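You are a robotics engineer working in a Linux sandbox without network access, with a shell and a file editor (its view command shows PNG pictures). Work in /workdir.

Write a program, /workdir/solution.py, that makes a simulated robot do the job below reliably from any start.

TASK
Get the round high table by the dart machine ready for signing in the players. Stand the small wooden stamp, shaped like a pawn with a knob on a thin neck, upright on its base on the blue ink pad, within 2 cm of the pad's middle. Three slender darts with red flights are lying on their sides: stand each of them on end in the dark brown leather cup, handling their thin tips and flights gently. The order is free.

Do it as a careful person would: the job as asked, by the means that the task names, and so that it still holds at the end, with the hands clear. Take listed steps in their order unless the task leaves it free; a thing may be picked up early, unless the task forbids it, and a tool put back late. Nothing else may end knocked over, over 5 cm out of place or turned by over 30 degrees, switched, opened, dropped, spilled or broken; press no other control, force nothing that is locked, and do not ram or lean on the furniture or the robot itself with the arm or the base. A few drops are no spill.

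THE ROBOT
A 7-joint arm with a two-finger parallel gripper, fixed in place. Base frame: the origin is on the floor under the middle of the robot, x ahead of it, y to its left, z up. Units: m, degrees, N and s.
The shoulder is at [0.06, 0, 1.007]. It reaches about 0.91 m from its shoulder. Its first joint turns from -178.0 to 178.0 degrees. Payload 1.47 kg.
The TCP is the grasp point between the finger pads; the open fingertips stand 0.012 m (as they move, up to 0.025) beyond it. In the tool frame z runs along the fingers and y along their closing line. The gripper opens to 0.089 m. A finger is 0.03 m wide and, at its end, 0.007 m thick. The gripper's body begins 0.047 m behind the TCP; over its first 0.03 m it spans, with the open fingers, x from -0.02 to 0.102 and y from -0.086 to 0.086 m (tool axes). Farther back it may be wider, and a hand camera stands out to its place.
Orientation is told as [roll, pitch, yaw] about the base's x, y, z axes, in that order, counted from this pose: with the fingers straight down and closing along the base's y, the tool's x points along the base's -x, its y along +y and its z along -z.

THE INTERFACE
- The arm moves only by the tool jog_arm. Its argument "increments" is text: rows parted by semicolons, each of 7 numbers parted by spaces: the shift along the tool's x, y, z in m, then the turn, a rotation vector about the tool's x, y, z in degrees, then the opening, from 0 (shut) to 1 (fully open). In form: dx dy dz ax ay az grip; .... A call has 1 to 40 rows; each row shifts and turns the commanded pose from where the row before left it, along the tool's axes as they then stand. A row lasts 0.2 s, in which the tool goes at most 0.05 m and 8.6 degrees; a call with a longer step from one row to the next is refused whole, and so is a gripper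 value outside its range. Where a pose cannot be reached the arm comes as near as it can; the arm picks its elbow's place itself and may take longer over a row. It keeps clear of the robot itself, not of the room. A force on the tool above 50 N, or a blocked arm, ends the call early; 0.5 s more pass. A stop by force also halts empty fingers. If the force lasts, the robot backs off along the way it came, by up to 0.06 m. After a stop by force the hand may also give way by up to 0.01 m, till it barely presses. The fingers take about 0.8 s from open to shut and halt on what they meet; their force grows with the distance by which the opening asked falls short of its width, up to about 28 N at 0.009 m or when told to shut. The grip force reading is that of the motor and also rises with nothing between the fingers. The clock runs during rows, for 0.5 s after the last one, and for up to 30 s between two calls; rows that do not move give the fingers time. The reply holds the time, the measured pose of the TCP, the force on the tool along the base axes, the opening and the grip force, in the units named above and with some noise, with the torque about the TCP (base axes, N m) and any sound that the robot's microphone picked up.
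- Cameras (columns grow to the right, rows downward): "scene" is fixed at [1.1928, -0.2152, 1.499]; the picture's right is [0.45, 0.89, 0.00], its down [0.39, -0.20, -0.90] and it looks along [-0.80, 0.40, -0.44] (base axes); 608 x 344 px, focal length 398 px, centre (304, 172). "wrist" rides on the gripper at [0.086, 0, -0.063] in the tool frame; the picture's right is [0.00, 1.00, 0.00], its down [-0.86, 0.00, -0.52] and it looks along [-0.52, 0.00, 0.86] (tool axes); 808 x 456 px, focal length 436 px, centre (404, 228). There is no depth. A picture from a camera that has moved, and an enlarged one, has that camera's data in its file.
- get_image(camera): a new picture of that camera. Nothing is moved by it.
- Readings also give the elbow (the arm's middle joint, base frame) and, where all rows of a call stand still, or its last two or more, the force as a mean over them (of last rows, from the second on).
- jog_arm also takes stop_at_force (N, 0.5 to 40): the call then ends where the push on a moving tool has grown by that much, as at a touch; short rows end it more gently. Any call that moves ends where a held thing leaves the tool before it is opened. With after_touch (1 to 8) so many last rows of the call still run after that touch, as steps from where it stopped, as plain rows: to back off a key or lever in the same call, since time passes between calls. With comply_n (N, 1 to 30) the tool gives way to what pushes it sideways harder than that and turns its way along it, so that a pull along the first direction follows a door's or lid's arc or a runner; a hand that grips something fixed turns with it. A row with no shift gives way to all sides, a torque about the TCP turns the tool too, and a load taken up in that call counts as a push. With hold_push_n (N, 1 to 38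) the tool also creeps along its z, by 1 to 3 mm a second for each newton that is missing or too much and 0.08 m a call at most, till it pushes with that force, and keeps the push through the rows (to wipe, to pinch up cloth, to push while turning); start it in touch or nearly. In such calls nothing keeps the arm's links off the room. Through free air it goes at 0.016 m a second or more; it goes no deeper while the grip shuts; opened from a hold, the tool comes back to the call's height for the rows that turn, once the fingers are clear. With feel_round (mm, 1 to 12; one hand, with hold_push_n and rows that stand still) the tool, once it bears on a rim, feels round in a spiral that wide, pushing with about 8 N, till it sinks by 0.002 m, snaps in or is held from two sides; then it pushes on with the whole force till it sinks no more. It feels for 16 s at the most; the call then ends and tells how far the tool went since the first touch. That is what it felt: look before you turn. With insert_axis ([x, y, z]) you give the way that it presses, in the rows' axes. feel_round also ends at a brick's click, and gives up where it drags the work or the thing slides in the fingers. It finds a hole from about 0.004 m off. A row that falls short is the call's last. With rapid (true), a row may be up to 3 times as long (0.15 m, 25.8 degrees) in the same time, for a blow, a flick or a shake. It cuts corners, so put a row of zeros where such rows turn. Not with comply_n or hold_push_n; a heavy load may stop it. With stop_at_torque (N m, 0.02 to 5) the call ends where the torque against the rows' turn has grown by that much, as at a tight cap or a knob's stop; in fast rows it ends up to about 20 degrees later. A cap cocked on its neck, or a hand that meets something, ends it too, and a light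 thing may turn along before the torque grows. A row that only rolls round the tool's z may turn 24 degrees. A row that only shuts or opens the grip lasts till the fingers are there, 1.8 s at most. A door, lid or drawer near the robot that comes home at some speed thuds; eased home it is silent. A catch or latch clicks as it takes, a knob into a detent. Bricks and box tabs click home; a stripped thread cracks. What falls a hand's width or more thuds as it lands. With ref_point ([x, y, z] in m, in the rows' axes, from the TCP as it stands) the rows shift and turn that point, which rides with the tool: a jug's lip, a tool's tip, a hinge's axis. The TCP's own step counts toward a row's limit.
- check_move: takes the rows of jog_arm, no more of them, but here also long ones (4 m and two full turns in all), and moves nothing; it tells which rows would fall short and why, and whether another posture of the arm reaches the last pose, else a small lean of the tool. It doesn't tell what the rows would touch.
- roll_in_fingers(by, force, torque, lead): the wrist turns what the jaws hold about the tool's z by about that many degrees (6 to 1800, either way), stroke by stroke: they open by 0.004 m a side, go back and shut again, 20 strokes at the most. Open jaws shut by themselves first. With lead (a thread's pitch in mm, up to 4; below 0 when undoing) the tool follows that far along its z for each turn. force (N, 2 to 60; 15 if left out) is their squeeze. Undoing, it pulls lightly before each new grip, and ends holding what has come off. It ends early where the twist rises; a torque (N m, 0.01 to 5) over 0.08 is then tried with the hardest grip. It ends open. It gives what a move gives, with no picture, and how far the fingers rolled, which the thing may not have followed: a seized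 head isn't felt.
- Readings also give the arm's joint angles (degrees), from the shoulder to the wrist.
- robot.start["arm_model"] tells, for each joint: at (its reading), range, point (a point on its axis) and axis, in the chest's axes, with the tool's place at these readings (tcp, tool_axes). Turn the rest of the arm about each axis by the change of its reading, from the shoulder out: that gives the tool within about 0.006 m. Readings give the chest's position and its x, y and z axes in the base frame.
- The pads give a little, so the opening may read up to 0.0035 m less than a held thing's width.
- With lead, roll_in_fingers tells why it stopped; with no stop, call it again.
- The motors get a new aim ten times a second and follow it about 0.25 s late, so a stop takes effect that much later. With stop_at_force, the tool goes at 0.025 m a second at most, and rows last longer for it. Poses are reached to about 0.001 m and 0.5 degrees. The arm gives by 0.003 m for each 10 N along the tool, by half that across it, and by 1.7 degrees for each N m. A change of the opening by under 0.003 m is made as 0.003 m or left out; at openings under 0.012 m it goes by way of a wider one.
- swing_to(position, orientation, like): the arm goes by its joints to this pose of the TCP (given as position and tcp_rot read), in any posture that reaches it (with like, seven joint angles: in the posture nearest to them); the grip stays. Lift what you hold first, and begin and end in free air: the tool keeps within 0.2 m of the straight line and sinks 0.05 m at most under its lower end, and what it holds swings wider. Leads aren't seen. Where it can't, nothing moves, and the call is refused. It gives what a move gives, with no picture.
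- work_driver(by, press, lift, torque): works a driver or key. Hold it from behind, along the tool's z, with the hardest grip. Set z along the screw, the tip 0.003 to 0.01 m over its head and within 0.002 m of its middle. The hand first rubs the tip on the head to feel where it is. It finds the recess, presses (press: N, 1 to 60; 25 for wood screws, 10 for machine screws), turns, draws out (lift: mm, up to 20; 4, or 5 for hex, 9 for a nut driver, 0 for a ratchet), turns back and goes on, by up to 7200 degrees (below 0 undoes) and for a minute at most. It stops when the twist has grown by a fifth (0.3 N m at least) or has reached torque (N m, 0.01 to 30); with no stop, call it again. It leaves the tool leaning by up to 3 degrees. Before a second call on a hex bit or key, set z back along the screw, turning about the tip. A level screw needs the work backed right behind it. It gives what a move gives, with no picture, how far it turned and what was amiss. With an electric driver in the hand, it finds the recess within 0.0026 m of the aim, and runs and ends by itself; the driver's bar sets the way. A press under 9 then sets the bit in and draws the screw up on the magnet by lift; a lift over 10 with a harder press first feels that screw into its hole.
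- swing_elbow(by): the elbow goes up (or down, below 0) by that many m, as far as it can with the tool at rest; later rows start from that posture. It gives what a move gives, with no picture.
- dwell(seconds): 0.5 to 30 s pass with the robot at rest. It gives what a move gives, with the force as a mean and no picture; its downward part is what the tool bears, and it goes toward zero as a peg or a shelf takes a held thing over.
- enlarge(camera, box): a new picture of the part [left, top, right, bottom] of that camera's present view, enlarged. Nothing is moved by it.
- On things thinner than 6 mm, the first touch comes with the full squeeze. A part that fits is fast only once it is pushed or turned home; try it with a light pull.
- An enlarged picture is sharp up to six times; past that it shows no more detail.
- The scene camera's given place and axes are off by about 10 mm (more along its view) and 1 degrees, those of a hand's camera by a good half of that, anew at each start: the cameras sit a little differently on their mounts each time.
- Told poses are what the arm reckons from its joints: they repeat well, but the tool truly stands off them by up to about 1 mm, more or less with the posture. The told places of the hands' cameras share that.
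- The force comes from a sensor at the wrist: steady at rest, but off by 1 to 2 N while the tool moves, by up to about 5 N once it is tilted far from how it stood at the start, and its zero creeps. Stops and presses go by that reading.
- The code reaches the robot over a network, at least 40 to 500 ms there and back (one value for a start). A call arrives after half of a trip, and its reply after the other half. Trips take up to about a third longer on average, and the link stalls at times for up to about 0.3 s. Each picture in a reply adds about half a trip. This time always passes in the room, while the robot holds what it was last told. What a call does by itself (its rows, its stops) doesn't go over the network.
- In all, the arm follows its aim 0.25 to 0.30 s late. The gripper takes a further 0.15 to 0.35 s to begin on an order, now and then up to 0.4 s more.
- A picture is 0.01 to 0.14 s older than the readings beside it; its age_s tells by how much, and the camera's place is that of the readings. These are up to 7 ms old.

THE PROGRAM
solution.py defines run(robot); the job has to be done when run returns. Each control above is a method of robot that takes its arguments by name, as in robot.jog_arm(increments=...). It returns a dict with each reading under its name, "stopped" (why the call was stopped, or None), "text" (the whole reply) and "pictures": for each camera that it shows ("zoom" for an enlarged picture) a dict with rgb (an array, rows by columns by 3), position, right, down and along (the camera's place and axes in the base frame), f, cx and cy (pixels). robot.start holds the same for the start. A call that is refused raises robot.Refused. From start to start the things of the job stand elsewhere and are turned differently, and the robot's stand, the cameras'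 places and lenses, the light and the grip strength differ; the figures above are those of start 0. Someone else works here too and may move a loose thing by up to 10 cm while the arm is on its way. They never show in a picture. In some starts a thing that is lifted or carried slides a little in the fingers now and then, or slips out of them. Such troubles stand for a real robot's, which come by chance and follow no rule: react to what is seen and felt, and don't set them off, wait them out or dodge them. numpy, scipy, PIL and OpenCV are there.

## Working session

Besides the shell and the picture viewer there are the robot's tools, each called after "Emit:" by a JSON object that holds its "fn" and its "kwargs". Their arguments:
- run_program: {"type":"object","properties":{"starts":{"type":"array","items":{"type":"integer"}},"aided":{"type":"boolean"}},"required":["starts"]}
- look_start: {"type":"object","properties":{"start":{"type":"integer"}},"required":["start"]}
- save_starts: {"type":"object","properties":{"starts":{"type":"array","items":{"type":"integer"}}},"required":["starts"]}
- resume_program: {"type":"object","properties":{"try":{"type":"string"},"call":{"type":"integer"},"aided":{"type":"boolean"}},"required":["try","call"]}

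Start 0 reads:
time: 0.0
position: [0.316, -0.0552, 1.2914]
tcp_rot: [0.0, 0.0, 0.2]
force: [0.0, 0.0, 0.0]
wrist_torque: [0.0, 0.0, 0.0]
opening: 0.0888
grip_force: 0.2
joint angles: [-42.2, -25.3, 16.2, 82.6, 8.1, 121.6, 156.6]
elbow: [0.0111, 0.064, 1.293]
chest position: [0.0, -0.0, 1.0068]
chest axes: [[1.0, 0.0002, 0.0], [-0.0002, 1.0, 0.0], [0.0, 0.0, 1.0]]
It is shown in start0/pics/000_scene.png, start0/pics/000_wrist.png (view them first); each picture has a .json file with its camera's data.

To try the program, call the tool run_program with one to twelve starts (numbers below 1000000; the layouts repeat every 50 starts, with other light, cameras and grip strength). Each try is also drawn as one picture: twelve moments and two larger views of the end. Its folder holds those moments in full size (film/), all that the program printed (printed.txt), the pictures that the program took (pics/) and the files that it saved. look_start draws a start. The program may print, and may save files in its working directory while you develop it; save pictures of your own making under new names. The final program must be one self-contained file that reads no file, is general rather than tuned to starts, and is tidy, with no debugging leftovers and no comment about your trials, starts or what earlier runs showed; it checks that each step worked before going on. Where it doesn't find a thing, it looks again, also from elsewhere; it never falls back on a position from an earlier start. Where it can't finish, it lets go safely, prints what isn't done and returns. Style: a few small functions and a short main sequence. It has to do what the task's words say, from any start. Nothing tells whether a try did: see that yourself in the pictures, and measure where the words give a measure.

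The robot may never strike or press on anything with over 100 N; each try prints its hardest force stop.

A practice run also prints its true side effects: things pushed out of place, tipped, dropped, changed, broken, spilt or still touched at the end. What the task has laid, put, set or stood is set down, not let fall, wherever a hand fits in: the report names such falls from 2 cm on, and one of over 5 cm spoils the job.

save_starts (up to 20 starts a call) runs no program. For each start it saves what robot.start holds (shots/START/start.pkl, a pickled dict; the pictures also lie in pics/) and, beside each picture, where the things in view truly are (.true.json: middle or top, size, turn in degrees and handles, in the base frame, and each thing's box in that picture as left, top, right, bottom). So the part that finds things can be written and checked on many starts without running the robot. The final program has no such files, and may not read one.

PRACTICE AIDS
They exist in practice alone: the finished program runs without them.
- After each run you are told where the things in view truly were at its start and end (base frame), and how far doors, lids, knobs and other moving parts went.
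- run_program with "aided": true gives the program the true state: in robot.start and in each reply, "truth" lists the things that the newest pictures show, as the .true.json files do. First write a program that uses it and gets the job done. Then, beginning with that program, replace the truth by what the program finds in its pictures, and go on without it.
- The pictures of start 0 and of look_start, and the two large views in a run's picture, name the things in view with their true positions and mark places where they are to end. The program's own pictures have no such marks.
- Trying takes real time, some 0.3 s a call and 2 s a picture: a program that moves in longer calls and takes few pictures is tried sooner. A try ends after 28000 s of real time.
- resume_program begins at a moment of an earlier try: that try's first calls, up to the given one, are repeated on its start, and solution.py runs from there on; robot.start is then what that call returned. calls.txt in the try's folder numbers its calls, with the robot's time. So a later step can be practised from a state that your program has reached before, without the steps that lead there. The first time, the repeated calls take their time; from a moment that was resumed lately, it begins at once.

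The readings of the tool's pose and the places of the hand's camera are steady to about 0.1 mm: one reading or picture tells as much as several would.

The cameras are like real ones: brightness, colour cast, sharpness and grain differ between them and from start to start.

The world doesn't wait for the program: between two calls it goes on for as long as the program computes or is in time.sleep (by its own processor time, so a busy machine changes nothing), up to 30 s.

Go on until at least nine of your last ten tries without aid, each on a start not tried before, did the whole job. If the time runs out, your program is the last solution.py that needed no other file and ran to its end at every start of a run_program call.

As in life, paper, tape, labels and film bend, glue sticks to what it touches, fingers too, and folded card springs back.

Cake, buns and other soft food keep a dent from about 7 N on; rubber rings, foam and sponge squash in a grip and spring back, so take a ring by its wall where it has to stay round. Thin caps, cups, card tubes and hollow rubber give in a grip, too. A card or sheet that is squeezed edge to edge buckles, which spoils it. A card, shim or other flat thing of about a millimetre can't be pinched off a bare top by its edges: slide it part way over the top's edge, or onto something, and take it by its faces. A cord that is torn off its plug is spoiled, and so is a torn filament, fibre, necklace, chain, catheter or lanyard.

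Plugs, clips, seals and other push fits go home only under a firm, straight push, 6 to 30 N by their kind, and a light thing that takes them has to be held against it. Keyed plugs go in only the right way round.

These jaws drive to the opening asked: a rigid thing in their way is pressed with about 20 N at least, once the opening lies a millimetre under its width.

```bash
cd /workdir; ls -laR . | head -50; cat start0/pics/*.json; nproc; free -g; python3 -c "import cv2, scipy, numpy; print(cv2.__version__, scipy.__version__, numpy.__version__)"; pip list 2>/dev/null
```

```text
.:
total 16
drwxr-xr-x  4 agent agent 4096 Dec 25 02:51 .
drwxr-xr-x 22 root  root  4096 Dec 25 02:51 ..
drwxr-xr-x  2 agent agent 4096 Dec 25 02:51 pics
drwxr-xr-x  3 agent agent 4096 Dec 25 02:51 start0

./pics:
total 8
drwxr-xr-x 2 agent agent 4096 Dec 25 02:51 .
drwxr-xr-x 4 agent agent 4096 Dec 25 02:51 ..

./start0:
total 12
drwxr-xr-x 3 agent agent 4096 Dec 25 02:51 .
drwxr-xr-x 4 agent agent 4096 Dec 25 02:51 ..
drwxr-xr-x 2 agent agent 4096 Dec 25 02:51 pics

./start0/pics:
total 904
drwxr-xr-x 2 agent agent   4096 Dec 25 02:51 .
drwxr-xr-x 3 agent agent   4096 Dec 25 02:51 ..
-rw-r--r-- 1 agent agent    197 Jan  1  1970 000_scene.json
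-rw-r--r-- 1 agent agent 350346 Jan  1  1970 000_scene.png
-rw-r--r-- 1 agent agent    196 Jan  1  1970 000_wrist.json
-rw-r--r-- 1 agent agent 556491 Jan  1  1970 000_wrist.png
{"position": [1.1928, -0.2152, 1.499], "right": [0.4509, 0.8926, 0.0], "down": [0.3944, -0.1992, -0.8971], "along": [-0.8007, 0.4045, -0.4418], "f": 397.5, "cx": 304.0, "cy": 172.0, "age_s": 0.083}{"position": [0.2298, -0.0557, 1.3541], "right": [-0.0042, 1.0, 0.0018], "down": [0.8561, 0.0026, 0.5168], "along": [0.5168, 0.0037, -0.8561], "f": 435.6, "cx": 404.0, "cy": 228.0, "age_s": 0.035}2
               total        used        free      shared  buff/cache   available
Mem:               3           0           3           0           0           3
Swap:              0           0           0
4.12.0 1.16.1 2.3.5
```

View /workdir/start0/pics/000_scene.png

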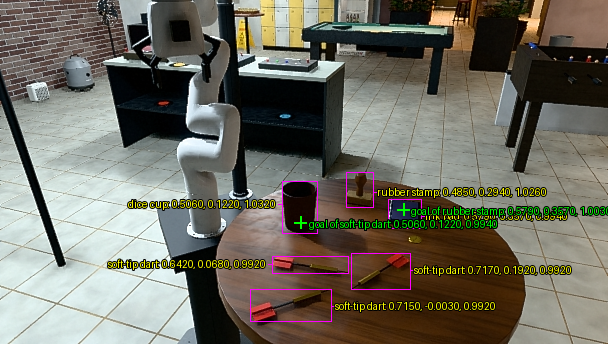

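View /workdir/start0/pics/000_wrist.png

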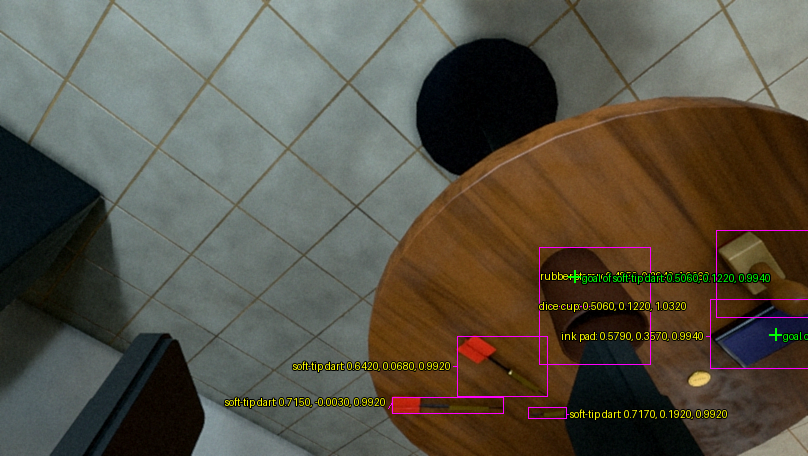

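Emit:
{"fn": "save_starts", "kwargs": {"starts": [0,1,2,3,4,5,6,7,8,9,10,11,12,13,14,15,16,17,18,19]}}

```text
shots/0: start.pkl, pics/000_scene.true.json, pics/000_wrist.true.json
shots/1: start.pkl, pics/000_scene.true.json, pics/000_wrist.true.json
shots/2: start.pkl, pics/000_scene.true.json, pics/000_wrist.true.json
shots/3: start.pkl, pics/000_scene.true.json, pics/000_wrist.true.json
shots/4: start.pkl, pics/000_scene.true.json, pics/000_wrist.true.json
shots/5: start.pkl, pics/000_scene.true.json, pics/000_wrist.true.json
shots/6: start.pkl, pics/000_scene.true.json, pics/000_wrist.true.json
shots/7: start.pkl, pics/000_scene.true.json, pics/000_wrist.true.json
shots/8: start.pkl, pics/000_scene.true.json, pics/000_wrist.true.json
shots/9: start.pkl, pics/000_scene.true.json, pics/000_wrist.true.json
shots/10: start.pkl, pics/000_scene.true.json, pics/000_wrist.true.json
shots/11: start.pkl, pics/000_scene.true.json, pics/000_wrist.true.json
shots/12: start.pkl, pics/000_scene.true.json, pics/000_wrist.true.json
shots/13: start.pkl, pics/000_scene.true.json, pics/000_wrist.true.json
shots/14: start.pkl, pics/000_scene.true.json, pics/000_wrist.true.json
shots/15: start.pkl, pics/000_scene.true.json, pics/000_wrist.true.json
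shots/16: start.pkl, pics/000_scene.true.json, pics/000_wrist.true.json
shots/17: start.pkl, pics/000_scene.true.json, pics/000_wrist.true.json
shots/18: start.pkl, pics/000_scene.true.json, pics/000_wrist.true.json
shots/19: start.pkl, pics/000_scene.true.json, pics/000_wrist.true.json
```

```bash
cd /workdir; ls -R shots/0; cat shots/0/pics/000_scene.true.json; echo; cat shots/0/pics/000_wrist.true.json; python3 -c "
import pickle
s=pickle.load(open('shots/0/start.pkl','rb'))
for k,v in s.items():
    if k=='pictures':
        for c,p in v.items(): print(c,{a:(b.shape if a=='rgb' else b) for a,b in p.items()})
    else: print(k,':',v)
"
```

```text
shots/0:
pics
start.pkl

shots/0/pics:
000_scene.json
000_scene.png
000_scene.true.json
000_wrist.json
000_wrist.png
000_wrist.true.json
{"time_s": 0.0, "things": [{"name": "rubber stamp", "centre": [0.485, 0.294, 1.026], "size": [0.062, 0.032, 0.078], "yaw": -135.0, "tilt": 0, "foot_top_z": [0.987, 1.065], "box": [346, 172, 373, 207]}, {"name": "ink pad", "centre": [0.579, 0.357, 0.994], "size": [0.1, 0.07, 0.013], "yaw": -41.0, "tilt": 0, "foot_top_z": [0.987, 1.0], "box": [388, 199, 421, 228]}, {"name": "soft-tip dart", "centre": [0.717, 0.192, 0.992], "size": [0.123, 0.03, 0.01], "yaw": 102.0, "tilt": 0, "foot_top_z": [0.987, 0.997], "box": [351, 253, 410, 289]}, {"name": "dice cup", "centre": [0.506, 0.122, 1.032], "size": [0.076, 0.074, 0.09], "yaw": -144.0, "tilt": 0, "foot_top_z": [0.987, 1.077], "box": [282, 181, 317, 233]}, {"name": "soft-tip dart", "centre": [0.642, 0.068, 0.992], "size": [0.123, 0.03, 0.01], "yaw": -130.0, "tilt": 0, "foot_top_z": [0.987, 0.997], "box": [272, 256, 348, 273]}, {"name": "soft-tip dart", "centre": [0.715, -0.003, 0.992], "size": [0.123, 0.03, 0.01], "yaw": -92.0, "tilt": 0, "foot_top_z":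 [0.987, 0.997], "box": [250, 289, 331, 321]}]}
{"time_s": 0.0, "things": [{"name": "rubber stamp", "centre": [0.485, 0.294, 1.026], "size": [0.062, 0.032, 0.078], "yaw": -135.0, "tilt": 0, "foot_top_z": [0.987, 1.065], "box": [716, 230, 808, 317]}, {"name": "ink pad", "centre": [0.579, 0.357, 0.994], "size": [0.1, 0.07, 0.013], "yaw": -41.0, "tilt": 0, "foot_top_z": [0.987, 1.0], "box": [710, 299, 808, 368]}, {"name": "soft-tip dart", "centre": [0.717, 0.192, 0.992], "size": [0.123, 0.03, 0.01], "yaw": 102.0, "tilt": 0, "foot_top_z": [0.987, 0.997], "box": [528, 407, 566, 418]}, {"name": "dice cup", "centre": [0.506, 0.122, 1.032], "size": [0.076, 0.074, 0.09], "yaw": -144.0, "tilt": 0, "foot_top_z": [0.987, 1.077], "box": [539, 247, 650, 364]}, {"name": "soft-tip dart", "centre": [0.642, 0.068, 0.992], "size": [0.123, 0.03, 0.01], "yaw": -130.0, "tilt": 0, "foot_top_z": [0.987, 0.997], "box": [457, 336, 547, 396]}, {"name": "soft-tip dart", "centre": [0.715, -0.003, 0.992], "size": [0.123, 0.03, 0.01], "yaw": -92.0, "tilt": 0, "foot_top_z": [0.987, 0.997], "box": [392, 397, 503, 413]}]}stopped : None
text : time: 0.0
position: [0.316, -0.0552, 1.2914]
tcp_rot: [0.0, 0.0, 0.2]
force: [0.0, 0.0, 0.0]
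wrist_torque: [0.0, 0.0, 0.0]
opening: 0.0888
grip_force: 0.2
joint angles: [-42.2, -25.3, 16.2, 82.6, 8.1, 121.6, 156.6]
elbow: [0.0111, 0.064, 1.293]
chest position: [0.0, -0.0, 1.0068]
chest axes: [[1.0, 0.0002, 0.0], [-0.0002, 1.0, 0.0], [0.0, 0.0, 1.0]]
time : 0.0
position : [0.316, -0.0552, 1.2914]
tcp_rot : [0.0, 0.0, 0.2]
force : [0.0, 0.0, 0.0]
wrist_torque : [0.0, 0.0, 0.0]
opening : 0.0888
grip_force : 0.2
joint angles : [-42.2, -25.3, 16.2, 82.6, 8.1, 121.6, 156.6]
elbow : [0.0111, 0.064, 1.293]
chest position : [0.0, -0.0, 1.0068]
chest axes : [[1.0, 0.0002, 0.0], [-0.0002, 1.0, 0.0], [0.0, 0.0, 1.0]]
scene {'position': array([ 1.1928, -0.2152,  1.499 ]), 'right': array([0.4509, 0.8926, 0.    ]), 'down': array([ 0.3944, -0.1992, -0.8971]), 'along': array([-0.8007,  0.4045, -0.4418]), 'f': 397.5, 'cx': 304.0, 'cy': 172.0, 'age_s': 0.083, 'rgb': (344, 608, 3)}
wrist {'position': array([ 0.2298, -0.0557,  1.3541]), 'right': array([-0.0042,  1.    ,  0.0018]), 'down': array([0.8561, 0.0026, 0.5168]), 'along': array([ 0.5168,  0.0037, -0.8561]), 'f': 435.6, 'cx': 404.0, 'cy': 228.0, 'age_s': 0.035, 'rgb': (456, 808, 3)}
arm_model : {'at': [-42.21, -25.3, 16.17, 82.57, 8.06, 121.6, 156.56], 'range': [[-175.0, 175.0], [-116.0, 118.0], [-175.0, 175.0], [-3.0, 181.0], [-175.0, 175.0], [-95.0, 178.0], [-175.0, 175.0]], 'point': [[0.06, 0.0, 0.0], [0.06, 0.0, 0.0], [-0.0327, 0.0841, 0.2649], [0.0109, 0.0643, 0.2865], [0.2462, -0.0252, 0.5312], [0.2462, -0.0252, 0.5312], [0.316, -0.0552, 0.4342]], 'axis': [[0.0, 0.0, 1.0], [0.6719, 0.7406, 0.0], [-0.3165, 0.2871, 0.9041], [0.4589, 0.8805, -0.119], [0.7823, -0.3369, 0.5239], [0.3953, 0.9186, 0.0005], [0.0, 0.0006, -1.0]], 'slides': [False, False, False, False, False, False, False], 'tcp': [0.316, -0.0551, 0.2844], 'tool_axes':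 [[-1.0, -0.0028, 0.0], [-0.0028, 1.0, 0.0006], [0.0, 0.0006, -1.0]]}
```

Emit:
{"fn": "save_starts", "kwargs": {"starts": [20,21,22,23,24,25,26,27,28,29,30,31,32,33,34,35,36,37,38,39]}}

```text
shots/20: start.pkl, pics/000_scene.true.json, pics/000_wrist.true.json
shots/21: start.pkl, pics/000_scene.true.json, pics/000_wrist.true.json
shots/22: start.pkl, pics/000_scene.true.json, pics/000_wrist.true.json
shots/23: start.pkl, pics/000_scene.true.json, pics/000_wrist.true.json
shots/24: start.pkl, pics/000_scene.true.json, pics/000_wrist.true.json
shots/25: start.pkl, pics/000_scene.true.json, pics/000_wrist.true.json
shots/26: start.pkl, pics/000_scene.true.json, pics/000_wrist.true.json
shots/27: start.pkl, pics/000_scene.true.json, pics/000_wrist.true.json
shots/28: start.pkl, pics/000_scene.true.json, pics/000_wrist.true.json
shots/29: start.pkl, pics/000_scene.true.json, pics/000_wrist.true.json
shots/30: start.pkl, pics/000_scene.true.json, pics/000_wrist.true.json
shots/31: start.pkl, pics/000_scene.true.json, pics/000_wrist.true.json
shots/32: start.pkl, pics/000_scene.true.json, pics/000_wrist.true.json
shots/33: start.pkl, pics/000_scene.true.json, pics/000_wrist.true.json
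shots/34: start.pkl, pics/000_scene.true.json, pics/000_wrist.true.json
shots/35: start.pkl, pics/000_scene.true.json, pics/000_wrist.true.json
shots/36: start.pkl, pics/000_scene.true.json, pics/000_wrist.true.json
shots/37: start.pkl, pics/000_scene.true.json, pics/000_wrist.true.json
shots/38: start.pkl, pics/000_scene.true.json, pics/000_wrist.true.json
shots/39: start.pkl, pics/000_scene.true.json, pics/000_wrist.true.json
```

```bash
cd /workdir; mkdir -p tools view; cat > tools/montage.py <<'E'
import sys, cv2, numpy as np
def montage(paths, out, cols=3, scale=1.0, labels=None):
    ims=[cv2.imread(p) if isinstance(p,str) else p for p in paths]
    ims=[cv2.resize(i,None,fx=scale,fy=scale,interpolation=cv2.INTER_AREA if scale<1 else cv2.INTER_CUBIC) for i in ims]
    h=max(i.shape[0] for i in ims); w=max(i.shape[1] for i in ims)
    rows=(len(ims)+cols-1)//cols
    M=np.zeros((rows*h,cols*w,3),np.uint8)
    for k,i in enumerate(ims):
        r,c=divmod(k,cols)
        M[r*h:r*h+i.shape[0],c*w:c*w+i.shape[1]]=i
        if labels: cv2.putText(M,str(labels[k]),(c*w+4,r*h+18),0,0.6,(0,255,255),2)
    cv2.imwrite(out,M)
E
python3 -c "
import sys; sys.path.insert(0,'tools')
from montage import *
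montage([f'shots/{i}/pics/000_scene.png' for i in range(12)],'view/m1.png',3,1,list(range(12)))
"
python3 - <<'E'
import json,pickle
for i in range(20):
    s=pickle.load(open(f'shots/{i}/start.pkl','rb'))
    t=json.load(open(f'shots/{i}/pics/000_scene.true.json'))
    print(i,s['position'],s['tcp_rot'],s['chest position'],s['pictures']['scene']['position'],s['pictures']['scene']['f'],s['pictures']['wrist']['f'])
    for x in t['things']: print('    ',x['name'],x['centre'],x['size'],x['yaw'],x['tilt'],x['foot_top_z'])
E
```

```text
0 [0.316, -0.0552, 1.2914] [0.0, 0.0, 0.2] [0.0, -0.0, 1.0068] [ 1.1928 -0.2152  1.499 ] 397.5 435.6
     rubber stamp [0.485, 0.294, 1.026] [0.062, 0.032, 0.078] -135.0 0 [0.987, 1.065]
     ink pad [0.579, 0.357, 0.994] [0.1, 0.07, 0.013] -41.0 0 [0.987, 1.0]
     soft-tip dart [0.717, 0.192, 0.992] [0.123, 0.03, 0.01] 102.0 0 [0.987, 0.997]
     dice cup [0.506, 0.122, 1.032] [0.076, 0.074, 0.09] -144.0 0 [0.987, 1.077]
     soft-tip dart [0.642, 0.068, 0.992] [0.123, 0.03, 0.01] -130.0 0 [0.987, 0.997]
     soft-tip dart [0.715, -0.003, 0.992] [0.123, 0.03, 0.01] -92.0 0 [0.987, 0.997]
1 [0.1369, -0.2901, 1.3148] [0.0, 0.0, 0.0] [0.0, -0.0001, 1.0071] [ 0.5432 -1.2979  1.4402] 415.3 435.6
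     rubber stamp [0.344, -0.489, 1.026] [0.062, 0.032, 0.078] 135.0 0 [0.987, 1.065]
     ink pad [0.342, -0.614, 0.994] [0.1, 0.07, 0.013] -51.0 0 [0.987, 1.0]
     soft-tip dart [0.291, -0.76, 0.992] [0.123, 0.03, 0.01] 139.0 0 [0.987, 0.997]
     dice cup [0.279, -0.419, 1.032] [0.076, 0.074, 0.09] -57.0 0 [0.987, 1.077]
     soft-tip dart [0.198, -0.848, 0.992] [0.123, 0.03, 0.01] 53.0 0 [0.987, 0.997]
     soft-tip dart [0.084, -0.8, 0.992] [0.123, 0.03, 0.01] 148.0 0 [0.987, 0.997]
2 [0.3187, 0.0314, 1.2918] [0.0, 0.0, 0.0] [-0.0001, 0.0001, 1.007] [0.7528 0.9521 1.3363] 472.6 435.6
     rubber stamp [0.554, 0.16, 1.026] [0.062, 0.032, 0.078] -135.0 0 [0.987, 1.065]
     ink pad [0.611, 0.256, 0.994] [0.1, 0.07, 0.013] 144.0 0 [0.987, 1.0]
     soft-tip dart [0.789, 0.165, 0.992] [0.123, 0.03, 0.01] 67.0 0 [0.987, 0.997]
     dice cup [0.398, 0.21, 1.032] [0.076, 0.074, 0.09] 9.0 0 [0.987, 1.077]
     soft-tip dart [0.736, 0.018, 0.992] [0.123, 0.03, 0.01] -130.0 0 [0.987, 0.997]
     soft-tip dart [0.767, -0.013, 0.992] [0.123, 0.03, 0.01] -137.0 0 [0.987, 0.997]
3 [0.3128, -0.0698, 1.2682] [0.0, 0.0, 0.0] [-0.0, -0.0, 1.0072] [-0.2187 -0.6939  1.4017] 472.6 435.6
     rubber stamp [0.62, -0.074, 1.026] [0.062, 0.032, 0.078] 180.0 0 [0.987, 1.065]
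     ink pad [0.498, -0.054, 0.994] [0.1, 0.07, 0.013] 85.0 0 [0.987, 1.0]
     soft-tip dart [0.611, -0.31, 0.992] [0.123, 0.03, 0.01] 179.0 0 [0.987, 0.997]
     dice cup [0.334, -0.209, 1.032] [0.076, 0.074, 0.09] -87.0 0 [0.987, 1.077]
     soft-tip dart [0.533, -0.377, 0.992] [0.123, 0.03, 0.01] -177.0 0 [0.987, 0.997]
     soft-tip dart [0.533, -0.457, 0.992] [0.123, 0.03, 0.01] 178.0 0 [0.987, 0.997]
4 [0.2965, 0.1211, 1.2684] [0.1, 0.0, 0.0] [-0.0001, -0.0002, 1.0069] [-0.2691  0.5865  1.4134] 472.6 435.6
     rubber stamp [0.547, 0.374, 1.026] [0.062, 0.032, 0.078] -135.0 0 [0.987, 1.065]
     ink pad [0.505, 0.443, 0.994] [0.1, 0.07, 0.013] -135.0 0 [0.987, 1.0]
     soft-tip dart [0.543, 0.282, 0.992] [0.123, 0.03, 0.01] -132.0 0 [0.987, 0.997]
     dice cup [0.491, 0.081, 1.032] [0.076, 0.074, 0.09] -42.0 0 [0.987, 1.077]
     soft-tip dart [0.671, 0.347, 0.992] [0.123, 0.03, 0.01] 61.0 0 [0.987, 0.997]
     soft-tip dart [0.721, 0.288, 0.992] [0.123, 0.03, 0.01] -142.0 0 [0.987, 0.997]
5 [0.3174, 0.2286, 1.2679] [0.0, 0.0, 0.0] [0.0001, 0.0, 1.0069] [-0.5086  0.5507  1.32  ] 472.6 435.6
     rubber stamp [0.508, 0.406, 1.026] [0.062, 0.032, 0.078] 180.0 0 [0.987, 1.065]
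     ink pad [0.469, 0.488, 0.994] [0.1, 0.07, 0.013] -15.0 0 [0.987, 1.0]
     soft-tip dart [0.515, 0.195, 0.992] [0.123, 0.03, 0.01] 59.0 0 [0.987, 0.997]
     dice cup [0.219, 0.397, 1.032] [0.076, 0.074, 0.09] 106.0 0 [0.987, 1.077]
     soft-tip dart [0.363, 0.154, 0.992] [0.123, 0.03, 0.01] -178.0 0 [0.987, 0.997]
     soft-tip dart [0.383, 0.1, 0.992] [0.123, 0.03, 0.01] 178.0 0 [0.987, 0.997]
     brass token [0.574, 0.3, 0.988] [0.026, 0.025, 0.003] 64.0 0 [0.987, 0.99]
6 [0.3177, 0.2307, 1.2674] [-0.1, 0.1, 0.1] [0.0, -0.0001, 1.0071] [ 1.2095 -0.033   1.4414] 404.2 435.6
     rubber stamp [0.387, 0.271, 1.026] [0.062, 0.032, 0.078] -135.0 0 [0.987, 1.065]
     ink pad [0.524, 0.247, 0.994] [0.1, 0.07, 0.013] 107.0 0 [0.987, 1.0]
     soft-tip dart [0.708, 0.277, 0.992] [0.123, 0.03, 0.01] -17.0 0 [0.987, 0.997]
     dice cup [0.458, -0.006, 1.032] [0.076, 0.074, 0.09] 167.0 0 [0.987, 1.077]
     soft-tip dart [0.635, 0.155, 0.992] [0.123, 0.03, 0.01] -134.0 0 [0.987, 0.997]
     soft-tip dart [0.697, 0.101, 0.992] [0.123, 0.03, 0.01] -178.0 0 [0.987, 0.997]
7 [0.3421, 0.217, 1.2681] [0.0, 0.0, 0.0] [-0.0001, -0.0001, 1.0069] [1.289 0.01  1.468] 389.9 435.6
     rubber stamp [0.477, 0.315, 1.026] [0.062, 0.032, 0.078] -135.0 0 [0.987, 1.065]
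     ink pad [0.643, 0.336, 0.994] [0.1, 0.07, 0.013] -162.0 0 [0.987, 1.0]
     soft-tip dart [0.615, 0.147, 0.992] [0.123, 0.03, 0.01] 36.0 0 [0.987, 0.997]
     dice cup [0.404, 0.194, 1.032] [0.076, 0.074, 0.09] 150.0 0 [0.987, 1.077]
     soft-tip dart [0.738, 0.086, 0.992] [0.123, 0.03, 0.01] -130.0 0 [0.987, 0.997]
     soft-tip dart [0.769, 0.055, 0.992] [0.123, 0.03, 0.01] -137.0 0 [0.987, 0.997]
8 [0.3191, 0.0338, 1.2681] [0.0, 0.0, -0.2] [-0.0002, 0.0, 1.0071] [1.228  0.0542 1.436 ] 411.1 435.6
     rubber stamp [0.571, -0.197, 1.026] [0.062, 0.032, 0.078] 180.0 0 [0.987, 1.065]
     ink pad [0.681, -0.186, 0.994] [0.1, 0.07, 0.013] 74.0 0 [0.987, 1.0]
     soft-tip dart [0.616, -0.356, 0.992] [0.123, 0.03, 0.01] -108.0 0 [0.987, 0.997]
     dice cup [0.376, -0.329, 1.032] [0.076, 0.074, 0.09] 170.0 0 [0.987, 1.077]
     soft-tip dart [0.74, -0.417, 0.992] [0.123, 0.03, 0.01] -8.0 0 [0.987, 0.997]
     soft-tip dart [0.66, -0.516, 0.992] [0.123, 0.03, 0.01] 174.0 0 [0.987, 0.997]
9 [0.313, 0.069, 1.3102] [0.0, 0.0, 0.0] [0.0001, 0.0001, 1.0071] [ 1.2395 -0.019   1.3374] 403.0 435.6
     rubber stamp [0.537, 0.202, 1.026] [0.062, 0.032, 0.078] -135.0 0 [0.987, 1.065]
     ink pad [0.493, 0.277, 0.994] [0.1, 0.07, 0.013] 60.0 0 [0.987, 1.0]
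     soft-tip dart [0.679, 0.227, 0.992] [0.123, 0.03, 0.01] 14.0 0 [0.987, 0.997]
     dice cup [0.474, 0.089, 1.032] [0.076, 0.074, 0.09] -107.0 0 [0.987, 1.077]
     soft-tip dart [0.621, 0.087, 0.992] [0.123, 0.03, 0.01] 42.0 0 [0.987, 0.997]
     soft-tip dart [0.712, 0.037, 0.992] [0.123, 0.03, 0.01] 60.0 0 [0.987, 0.997]
10 [0.2992, 0.1136, 1.2687] [0.1, 0.0, 0.0] [-0.0, 0.0001, 1.0069] [0.0245 0.7033 1.4928] 424.6 435.6
     rubber stamp [0.548, 0.204, 1.026] [0.062, 0.032, 0.078] -135.0 0 [0.987, 1.065]
     ink pad [0.462, 0.272, 0.994] [0.1, 0.07, 0.013] -90.0 0 [0.987, 1.0]
     soft-tip dart [0.762, 0.225, 0.992] [0.123, 0.03, 0.01] 139.0 0 [0.987, 0.997]
     dice cup [0.585, 0.01, 1.032] [0.076, 0.074, 0.09] 123.0 0 [0.987, 1.077]
     soft-tip dart [0.701, 0.092, 0.992] [0.123, 0.03, 0.01] -140.0 0 [0.987, 0.997]
     soft-tip dart [0.855, 0.095, 0.992] [0.123, 0.03, 0.01] -64.0 0 [0.987, 0.997]
11 [0.3188, 0.0321, 1.268] [0.0, 0.0, 0.0] [-0.0002, -0.0001, 1.007] [ 0.9626 -0.8066  1.4277] 374.7 435.6
     rubber stamp [0.672, -0.176, 1.026] [0.062, 0.032, 0.078] 180.0 0 [0.987, 1.065]
     ink pad [0.638, -0.082, 0.994] [0.1, 0.07, 0.013] -101.0 0 [0.987, 1.0]
     soft-tip dart [0.738, -0.339, 0.992] [0.123, 0.03, 0.01] -88.0 0 [0.987, 0.997]
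     dice cup [0.495, -0.112, 1.032] [0.076, 0.074, 0.09] -122.0 0 [0.987, 1.077]
     soft-tip dart [0.668, -0.336, 0.992] [0.123, 0.03, 0.01] 107.0 0 [0.987, 0.997]
     soft-tip dart [0.543, -0.376, 0.992] [0.123, 0.03, 0.01] -113.0 0 [0.987, 0.997]
12 [0.1795, 0.322, 1.2678] [-0.1, 0.0, 0.0] [-0.0, -0.0, 1.0071] [0.7519 0.9698 1.3309] 440.6 435.6
     rubber stamp [0.535, 0.249, 1.026] [0.062, 0.032, 0.078] -135.0 0 [0.987, 1.065]
     ink pad [0.602, 0.357, 0.994] [0.1, 0.07, 0.013] -31.0 0 [0.987, 1.0]
     soft-tip dart [0.739, 0.27, 0.992] [0.123, 0.03, 0.01] -53.0 0 [0.987, 0.997]
     dice cup [0.607, 0.053, 1.032] [0.076, 0.074, 0.09] -96.0 0 [0.987, 1.077]
     soft-tip dart [0.686, 0.183, 0.992] [0.123, 0.03, 0.01] -130.0 0 [0.987, 0.997]
     soft-tip dart [0.771, 0.103, 0.992] [0.123, 0.03, 0.01] -54.0 0 [0.987, 0.997]
13 [0.2234, 0.2289, 1.2995] [0.0, 0.0, -0.1] [-0.0001, 0.0001, 1.0069] [-0.4343  0.8677  1.4252] 437.9 435.6
     rubber stamp [0.3, 0.771, 1.026] [0.062, 0.032, 0.078] -90.0 0 [0.987, 1.065]
     ink pad [0.17, 0.644, 0.994] [0.1, 0.07, 0.013] -8.0 0 [0.987, 1.0]
     soft-tip dart [0.439, 0.605, 0.992] [0.123, 0.03, 0.01] 82.0 0 [0.987, 0.997]
     dice cup [0.163, 0.457, 1.032] [0.076, 0.074, 0.09] -33.0 0 [0.987, 1.077]
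     soft-tip dart [0.513, 0.633, 0.992] [0.123, 0.03, 0.01] -85.0 0 [0.987, 0.997]
     soft-tip dart [0.557, 0.633, 0.992] [0.123, 0.03, 0.01] -92.0 0 [0.987, 0.997]
14 [0.3297, 0.1711, 1.2682] [0.0, 0.0, 0.0] [-0.0001, 0.0001, 1.0069] [1.0321 0.2469 1.4865] 366.9 435.6
     rubber stamp [0.327, 0.513, 1.026] [0.062, 0.032, 0.078] 180.0 0 [0.987, 1.065]
     ink pad [0.435, 0.513, 0.994] [0.1, 0.07, 0.013] -86.0 0 [0.987, 1.0]
     soft-tip dart [0.472, 0.356, 0.992] [0.123, 0.03, 0.01] 8.0 0 [0.987, 0.997]
     dice cup [0.169, 0.4, 1.032] [0.076, 0.074, 0.09] 59.0 0 [0.987, 1.077]
     soft-tip dart [0.373, 0.294, 0.992] [0.123, 0.03, 0.01] -175.0 0 [0.987, 0.997]
     soft-tip dart [0.52, 0.26, 0.992] [0.123, 0.03, 0.01] 147.0 0 [0.987, 0.997]
15 [0.3177, -0.0414, 1.2685] [0.0, 0.0, 0.0] [-0.0001, 0.0, 1.0068] [ 0.9054 -0.7894  1.6106] 472.6 435.6
     rubber stamp [0.558, 0.443, 1.026] [0.062, 0.032, 0.078] -135.0 0 [0.987, 1.065]
     ink pad [0.497, 0.361, 0.994] [0.1, 0.07, 0.013] -82.0 0 [0.987, 1.0]
     soft-tip dart [0.545, 0.28, 0.992] [0.123, 0.03, 0.01] -132.0 0 [0.987, 0.997]
     dice cup [0.367, 0.151, 1.032] [0.076, 0.074, 0.09] 17.0 0 [0.987, 1.077]
     soft-tip dart [0.498, 0.189, 0.992] [0.123, 0.03, 0.01] 132.0 0 [0.987, 0.997]
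     soft-tip dart [0.651, 0.183, 0.992] [0.123, 0.03, 0.01] -111.0 0 [0.987, 0.997]
16 [0.3089, -0.0857, 1.3006] [0.0, 0.0, 0.0] [0.0, 0.0, 1.007] [0.957  0.8275 1.4651] 379.2 435.6
     rubber stamp [0.523, 0.27, 1.026] [0.062, 0.032, 0.078] -135.0 0 [0.987, 1.065]
     ink pad [0.612, 0.408, 0.994] [0.1, 0.07, 0.013] 166.0 0 [0.987, 1.0]
     soft-tip dart [0.635, 0.26, 0.992] [0.123, 0.03, 0.01] -132.0 0 [0.987, 0.997]
     dice cup [0.588, 0.111, 1.032] [0.076, 0.074, 0.09] -66.0 0 [0.987, 1.077]
     soft-tip dart [0.71, 0.226, 0.992] [0.123, 0.03, 0.01] 32.0 0 [0.987, 0.997]
     soft-tip dart [0.823, 0.284, 0.992] [0.123, 0.03, 0.01] -21.0 0 [0.987, 0.997]
17 [0.3185, -0.0341, 1.3113] [0.0, 0.0, 0.0] [-0.0001, -0.0, 1.0069] [0.8109 0.8703 1.3746] 393.2 435.6
     rubber stamp [0.685, 0.091, 1.026] [0.062, 0.032, 0.078] 0.0 0 [0.987, 1.065]
     ink pad [0.586, 0.024, 0.994] [0.1, 0.07, 0.013] 0.0 0 [0.987, 1.0]
     soft-tip dart [0.507, 0.194, 0.992] [0.123, 0.03, 0.01] 113.0 0 [0.987, 0.997]
     dice cup [0.754, -0.064, 1.032] [0.076, 0.074, 0.09] 30.0 0 [0.987, 1.077]
     soft-tip dart [0.62, 0.206, 0.992] [0.123, 0.03, 0.01] 5.0 0 [0.987, 0.997]
     soft-tip dart [0.624, 0.333, 0.992] [0.123, 0.03, 0.01] 68.0 0 [0.987, 0.997]
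     brass token [0.429, 0.05, 0.988] [0.026, 0.025, 0.003] -116.0 0 [0.987, 0.99]
18 [0.2305, 0.2227, 1.2964] [0.1, 0.0, 0.0] [-0.0, -0.0002, 1.0069] [ 0.5069 -0.5456  1.4468] 460.5 435.6
     rubber stamp [0.561, 0.331, 1.026] [0.062, 0.032, 0.078] -135.0 0 [0.987, 1.065]
     ink pad [0.542, 0.405, 0.994] [0.1, 0.07, 0.013] -135.0 0 [0.987, 1.0]
     soft-tip dart [0.688, 0.363, 0.992] [0.123, 0.03, 0.01] 122.0 0 [0.987, 0.997]
     dice cup [0.45, 0.228, 1.032] [0.076, 0.074, 0.09] -10.0 0 [0.987, 1.077]
     soft-tip dart [0.612, 0.212, 0.992] [0.123, 0.03, 0.01] -130.0 0 [0.987, 0.997]
     soft-tip dart [0.711, 0.148, 0.992] [0.123, 0.03, 0.01] -9.0 0 [0.987, 0.997]
19 [0.1627, 0.3423, 1.268] [0.0, 0.0, 0.0] [0.0002, -0.0002, 1.0071] [0.9869 0.514  1.4696] 374.0 435.6
     rubber stamp [0.193, 0.552, 1.026] [0.062, 0.032, 0.078] -135.0 0 [0.987, 1.065]
     ink pad [0.334, 0.559, 0.994] [0.1, 0.07, 0.013] 42.0 0 [0.987, 1.0]
     soft-tip dart [0.407, 0.447, 0.992] [0.123, 0.03, 0.01] -124.0 0 [0.987, 0.997]
     dice cup [0.259, 0.255, 1.032] [0.076, 0.074, 0.09] 59.0 0 [0.987, 1.077]
     soft-tip dart [0.435, 0.319, 0.992] [0.123, 0.03, 0.01] -130.0 0 [0.987, 0.997]
     soft-tip dart [0.541, 0.39, 0.992] [0.123, 0.03, 0.01] -74.0 0 [0.987, 0.997]
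```

View /workdir/view/m1.png

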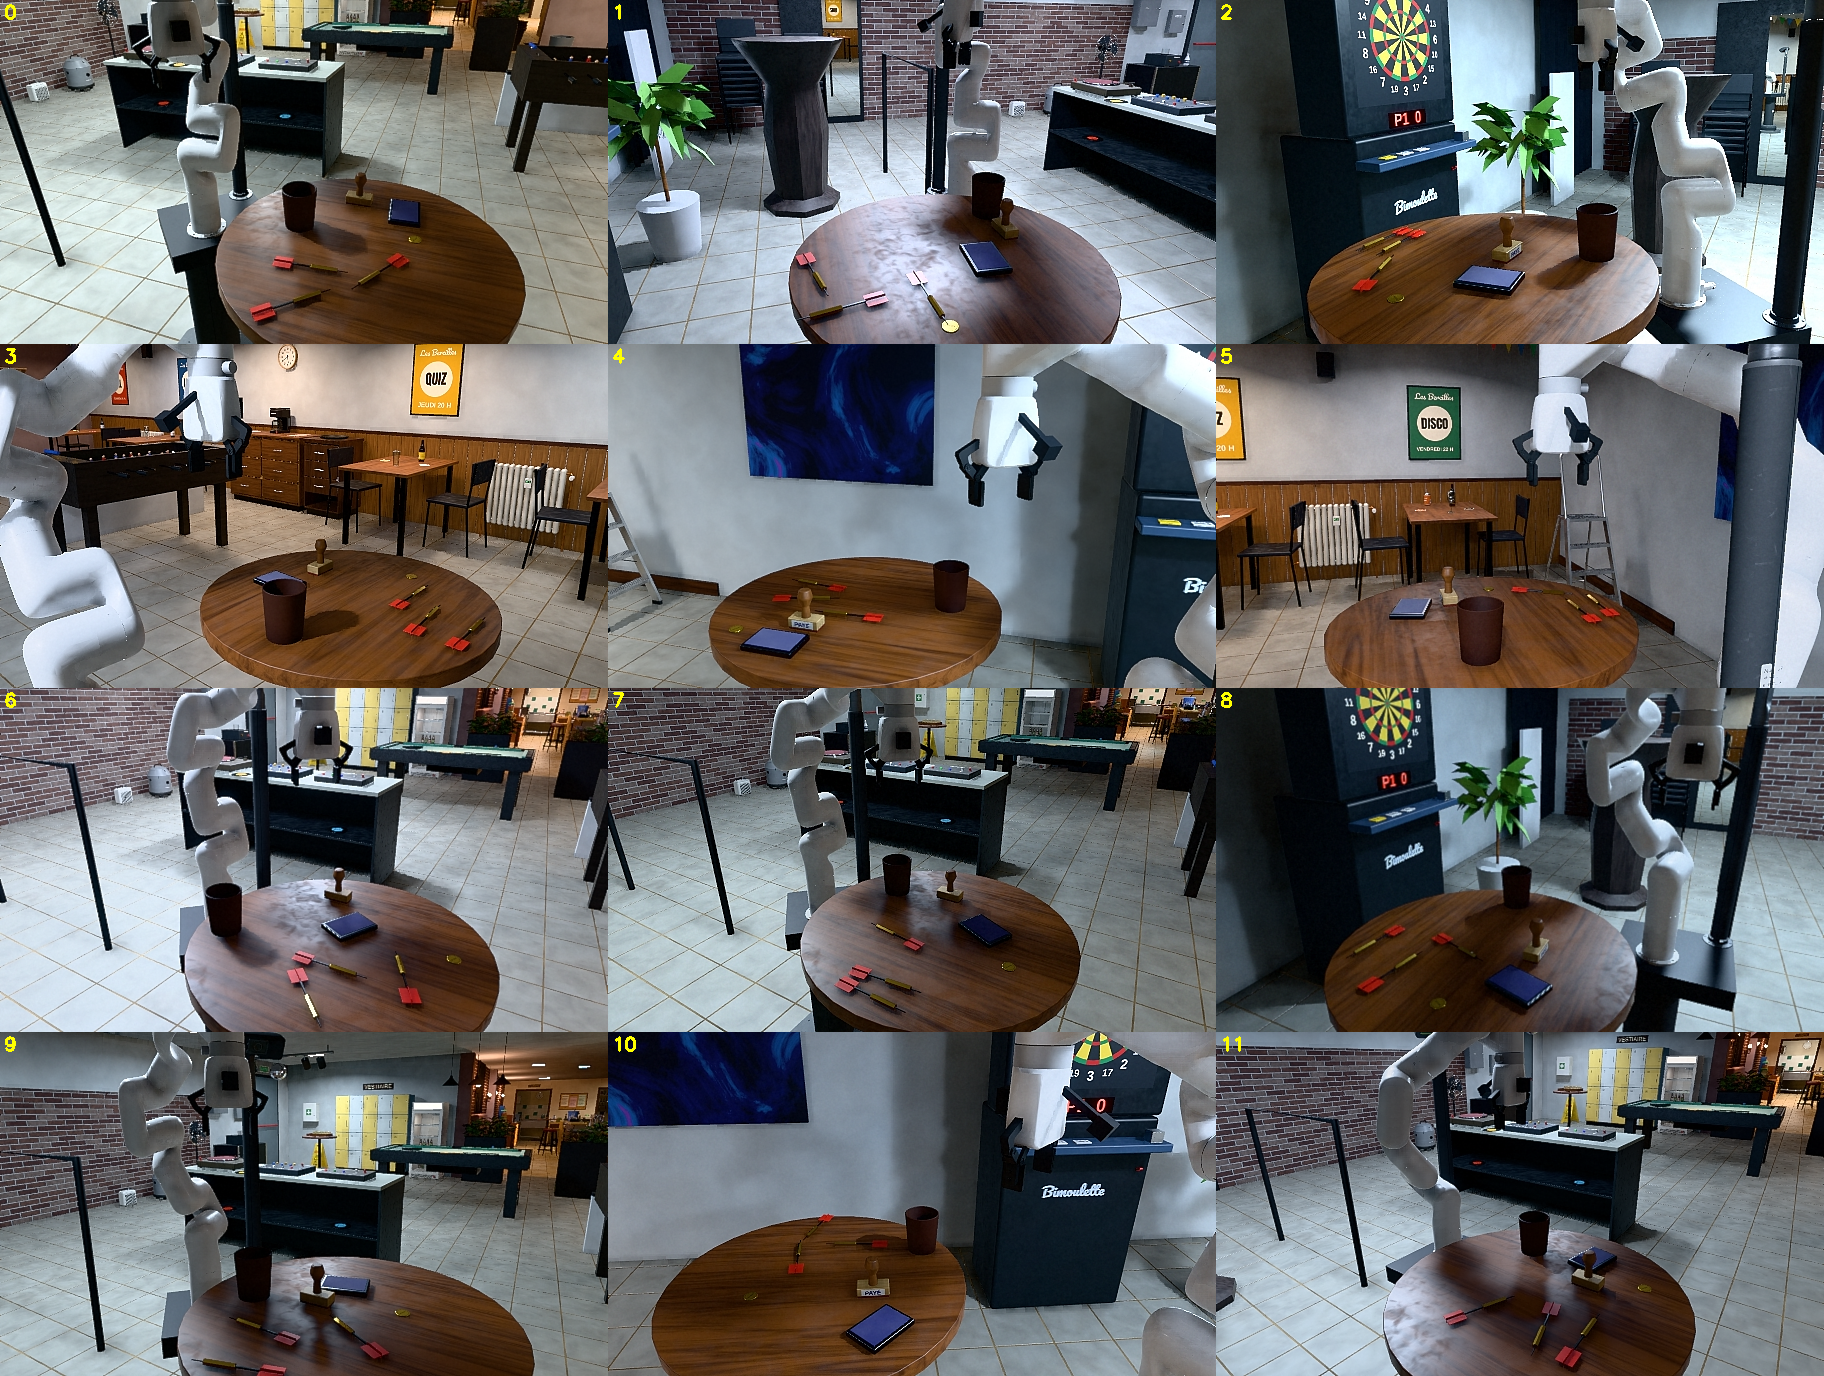

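```bash
cd /workdir; python3 -c "
import sys; sys.path.insert(0,'tools')
from montage import *
montage([f'shots/{i}/pics/000_wrist.png' for i in range(12)],'view/m2.png',3,0.7,list(range(12)))
"
python3 - <<'E'
import json,pickle,numpy as np
for i in range(40):
    s=pickle.load(open(f'shots/{i}/start.pkl','rb'))
    t=json.load(open(f'shots/{i}/pics/000_scene.true.json'))['things']
    sh=np.array([.06,0])
    o=[]
    for x in t:
        c=np.array(x['centre'][:2])-sh
        b=np.degrees(np.arctan2(c[1],c[0]))
        rel=(x['yaw']-b+180)%360-180
        o.append(f"{x['name'].split()[-1]} r{np.hypot(*c):.2f} b{b:.0f} y{rel:.0f}"+(' TILT' if x['tilt'] else '')+('' if x['foot_top_z'][0]==0.987 else ' Z%.3f'%x['foot_top_z'][0]))
    print(i,' | '.join(o))
E
```

```text
0 stamp r0.52 b35 y-170 | pad r0.63 b35 y-76 | dart r0.68 b16 y86 | cup r0.46 b15 y-159 | dart r0.59 b7 y-137 | dart r0.66 b-0 y-92
1 stamp r0.57 b-60 y-165 | pad r0.68 b-65 y14 | dart r0.79 b-73 y-148 | cup r0.47 b-62 y5 | dart r0.86 b-81 y134 | dart r0.80 b-88 y-124
2 stamp r0.52 b18 y-153 | pad r0.61 b25 y119 | dart r0.75 b13 y54 | cup r0.40 b32 y-23 | dart r0.68 b2 y-132 | dart r0.71 b-1 y-136
3 stamp r0.56 b-8 y-172 | pad r0.44 b-7 y92 | dart r0.63 b-29 y-152 | cup r0.34 b-37 y-50 | dart r0.60 b-39 y-138 | dart r0.66 b-44 y-138
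4 stamp r0.61 b38 y-173 | pad r0.63 b45 y-180 | dart r0.56 b30 y-162 | cup r0.44 b11 y-53 | dart r0.70 b30 y31 | dart r0.72 b24 y-166
5 stamp r0.60 b42 y138 | pad r0.64 b50 y-65 | dart r0.50 b23 y36 | cup r0.43 b68 y38 | dart r0.34 b27 y155 | dart r0.34 b17 y161 | token r0.60 b30 y34
6 stamp r0.42 b40 y-175 | pad r0.53 b28 y79 | dart r0.70 b23 y-40 | cup r0.40 b-1 y168 | dart r0.60 b15 y-149 | dart r0.64 b9 y173
7 stamp r0.52 b37 y-172 | pad r0.67 b30 y168 | dart r0.57 b15 y21 | cup r0.39 b29 y121 | dart r0.68 b7 y-137 | dart r0.71 b4 y-141
8 stamp r0.55 b-21 y-159 | pad r0.65 b-17 y91 | dart r0.66 b-33 y-75 | cup r0.46 b-46 y-144 | dart r0.80 b-32 y24 | dart r0.79 b-41 y-145
9 stamp r0.52 b23 y-158 | pad r0.51 b33 y27 | dart r0.66 b20 y-6 | cup r0.42 b12 y-119 | dart r0.57 b9 y33 | dart r0.65 b3 y57
10 stamp r0.53 b23 y-158 | pad r0.49 b34 y-124 | dart r0.74 b18 y121 | cup r0.53 b1 y122 | dart r0.65 b8 y-148 | dart r0.80 b7 y-71
11 stamp r0.64 b-16 y-164 | pad r0.58 b-8 y-93 | dart r0.76 b-27 y-61 | cup r0.45 b-14 y-108 | dart r0.69 b-29 y136 | dart r0.61 b-38 y-75
12 stamp r0.54 b28 y-163 | pad r0.65 b33 y-64 | dart r0.73 b22 y-75 | cup r0.55 b6 y-102 | dart r0.65 b16 y-146 | dart r0.72 b8 y-62
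13 stamp r0.81 b73 y-163 | pad r0.65 b80 y-88 | dart r0.71 b58 y24 | cup r0.47 b77 y-110 | dart r0.78 b54 y-139 | dart r0.80 b52 y-144
14 stamp r0.58 b63 y117 | pad r0.64 b54 y-140 | dart r0.54 b41 y-33 | cup r0.41 b75 y-16 | dart r0.43 b43 y142 | dart r0.53 b29 y118
15 stamp r0.67 b42 y-177 | pad r0.57 b40 y-122 | dart r0.56 b30 y-162 | cup r0.34 b26 y-9 | dart r0.48 b23 y109 | dart r0.62 b17 y-128
16 stamp r0.54 b30 y-165 | pad r0.69 b36 y130 | dart r0.63 b24 y-156 | cup r0.54 b12 y-78 | dart r0.69 b19 y13 | dart r0.81 b20 y-41
17 stamp r0.63 b8 y-8 | pad r0.53 b3 y-3 | dart r0.49 b23 y90 | cup r0.70 b-5 y35 | dart r0.60 b20 y-15 | dart r0.65 b31 y37 | token r0.37 b8 y-124
18 stamp r0.60 b33 y-168 | pad r0.63 b40 y-175 | dart r0.73 b30 y92 | cup r0.45 b30 y-40 | dart r0.59 b21 y-151 | dart r0.67 b13 y-22
19 stamp r0.57 b76 y149 | pad r0.62 b64 y-22 | dart r0.57 b52 y-176 | cup r0.32 b52 y7 | dart r0.49 b40 y-170 | dart r0.62 b39 y-113
20 stamp r0.49 b26 y-161 | pad r0.61 b39 y79 | dart r0.54 b20 y-152 | cup r0.50 b-0 y82 | dart r0.62 b14 y3 | dart r0.66 b5 y-134
21 stamp r0.54 b31 y-166 | pad r0.66 b36 y-162 | dart r0.68 b18 y48 | cup r0.58 b-5 y51 | dart r0.68 b8 y-138 | dart r0.75 b4 y-165
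22 stamp r0.68 b38 y-173 | pad r0.69 b30 y96 | dart r0.51 b40 y153 | cup r0.36 b21 y69 | dart r0.54 b24 y-38 | dart r0.48 b17 y112
23 stamp r0.56 b23 y-158 | pad r0.60 b35 y-168 | dart r0.66 b24 y-83 | cup r0.40 b32 y98 | dart r0.59 b13 y-143 | dart r0.61 b8 y-137
24 stamp r0.51 b42 y-177 | pad r0.64 b36 y-171 | dart r0.51 b30 y100 | cup r0.40 b19 y65 | dart r0.61 b25 y-103 | dart r0.63 b14 y-151
25 stamp r0.42 b35 y-170 | pad r0.51 b36 y-92 | dart r0.65 b33 y174 | cup r0.39 b4 y-117 | dart r0.53 b22 y-152 | dart r0.67 b23 y-97
26 stamp r0.50 b26 y-161 | pad r0.64 b35 y-170 | dart r0.62 b26 y173 | cup r0.39 b15 y131 | dart r0.61 b18 y-155 | dart r0.78 b20 y14
27 stamp r0.46 b44 y-179 | pad r0.67 b43 y-145 | dart r0.53 b21 y111 | cup r0.38 b30 y149 | dart r0.66 b21 y-41 | dart r0.63 b7 y-130
28 stamp r0.66 b34 y-169 | pad r0.54 b29 y-51 | dart r0.79 b21 y41 | cup r0.48 b43 y-111 | dart r0.67 b14 y-170 | dart r0.73 b9 y-146
29 stamp r0.63 b44 y-179 | pad r0.59 b37 y-172 | dart r0.69 b29 y69 | cup r0.45 b28 y-120 | dart r0.56 b17 y-147 | dart r0.58 b13 y-150
30 stamp r0.42 b35 y-170 | pad r0.56 b36 y67 | dart r0.52 b17 y18 | cup r0.30 b14 y32 | dart r0.44 b7 y-56 | dart r0.58 b7 y56
31 stamp r0.65 b-18 y63 | pad r0.66 b-32 y169 | dart r0.53 b-44 y167 | cup r0.51 b-3 y72 | dart r0.45 b-31 y170 | dart r0.39 b-39 y-1
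32 stamp r0.68 b-0 y45 | pad r0.56 b-7 y52 | dart r0.57 b12 y45 | cup r0.65 b26 y155 | dart r0.43 b4 y36 | dart r0.41 b18 y155
33 stamp r0.69 b34 y146 | pad r0.59 b43 y125 | dart r0.62 b20 y172 | cup r0.39 b29 y142 | dart r0.69 b11 y80 | dart r0.62 b1 y165
34 stamp r0.51 b30 y-165 | pad r0.59 b40 y18 | dart r0.79 b24 y2 | cup r0.40 b28 y-55 | dart r0.64 b16 y-146 | dart r0.72 b8 y-142
35 stamp r0.60 b39 y-174 | pad r0.63 b47 y178 | dart r0.55 b33 y-165 | cup r0.45 b13 y-159 | dart r0.56 b28 y-158 | dart r0.71 b21 y41
36 stamp r0.62 b43 y-178 | pad r0.56 b31 y64 | dart r0.60 b19 y-151 | cup r0.44 b29 y123 | dart r0.63 b15 y-145 | dart r0.76 b17 y-52
37 stamp r0.62 b36 y-171 | pad r0.65 b28 y18 | dart r0.71 b23 y14 | cup r0.54 b8 y32 | dart r0.63 b14 y134 | dart r0.73 b6 y-170
38 stamp r0.60 b-15 y-165 | pad r0.45 b-20 y56 | dart r0.59 b-33 y74 | cup r0.52 b-47 y-62 | dart r0.63 b-40 y-135 | dart r0.78 b-40 y6
39 stamp r0.49 b34 y-169 | pad r0.70 b39 y125 | dart r0.55 b15 y18 | cup r0.50 b44 y-33 | dart r0.69 b14 y-146 | dart r0.72 b10 y-147
```

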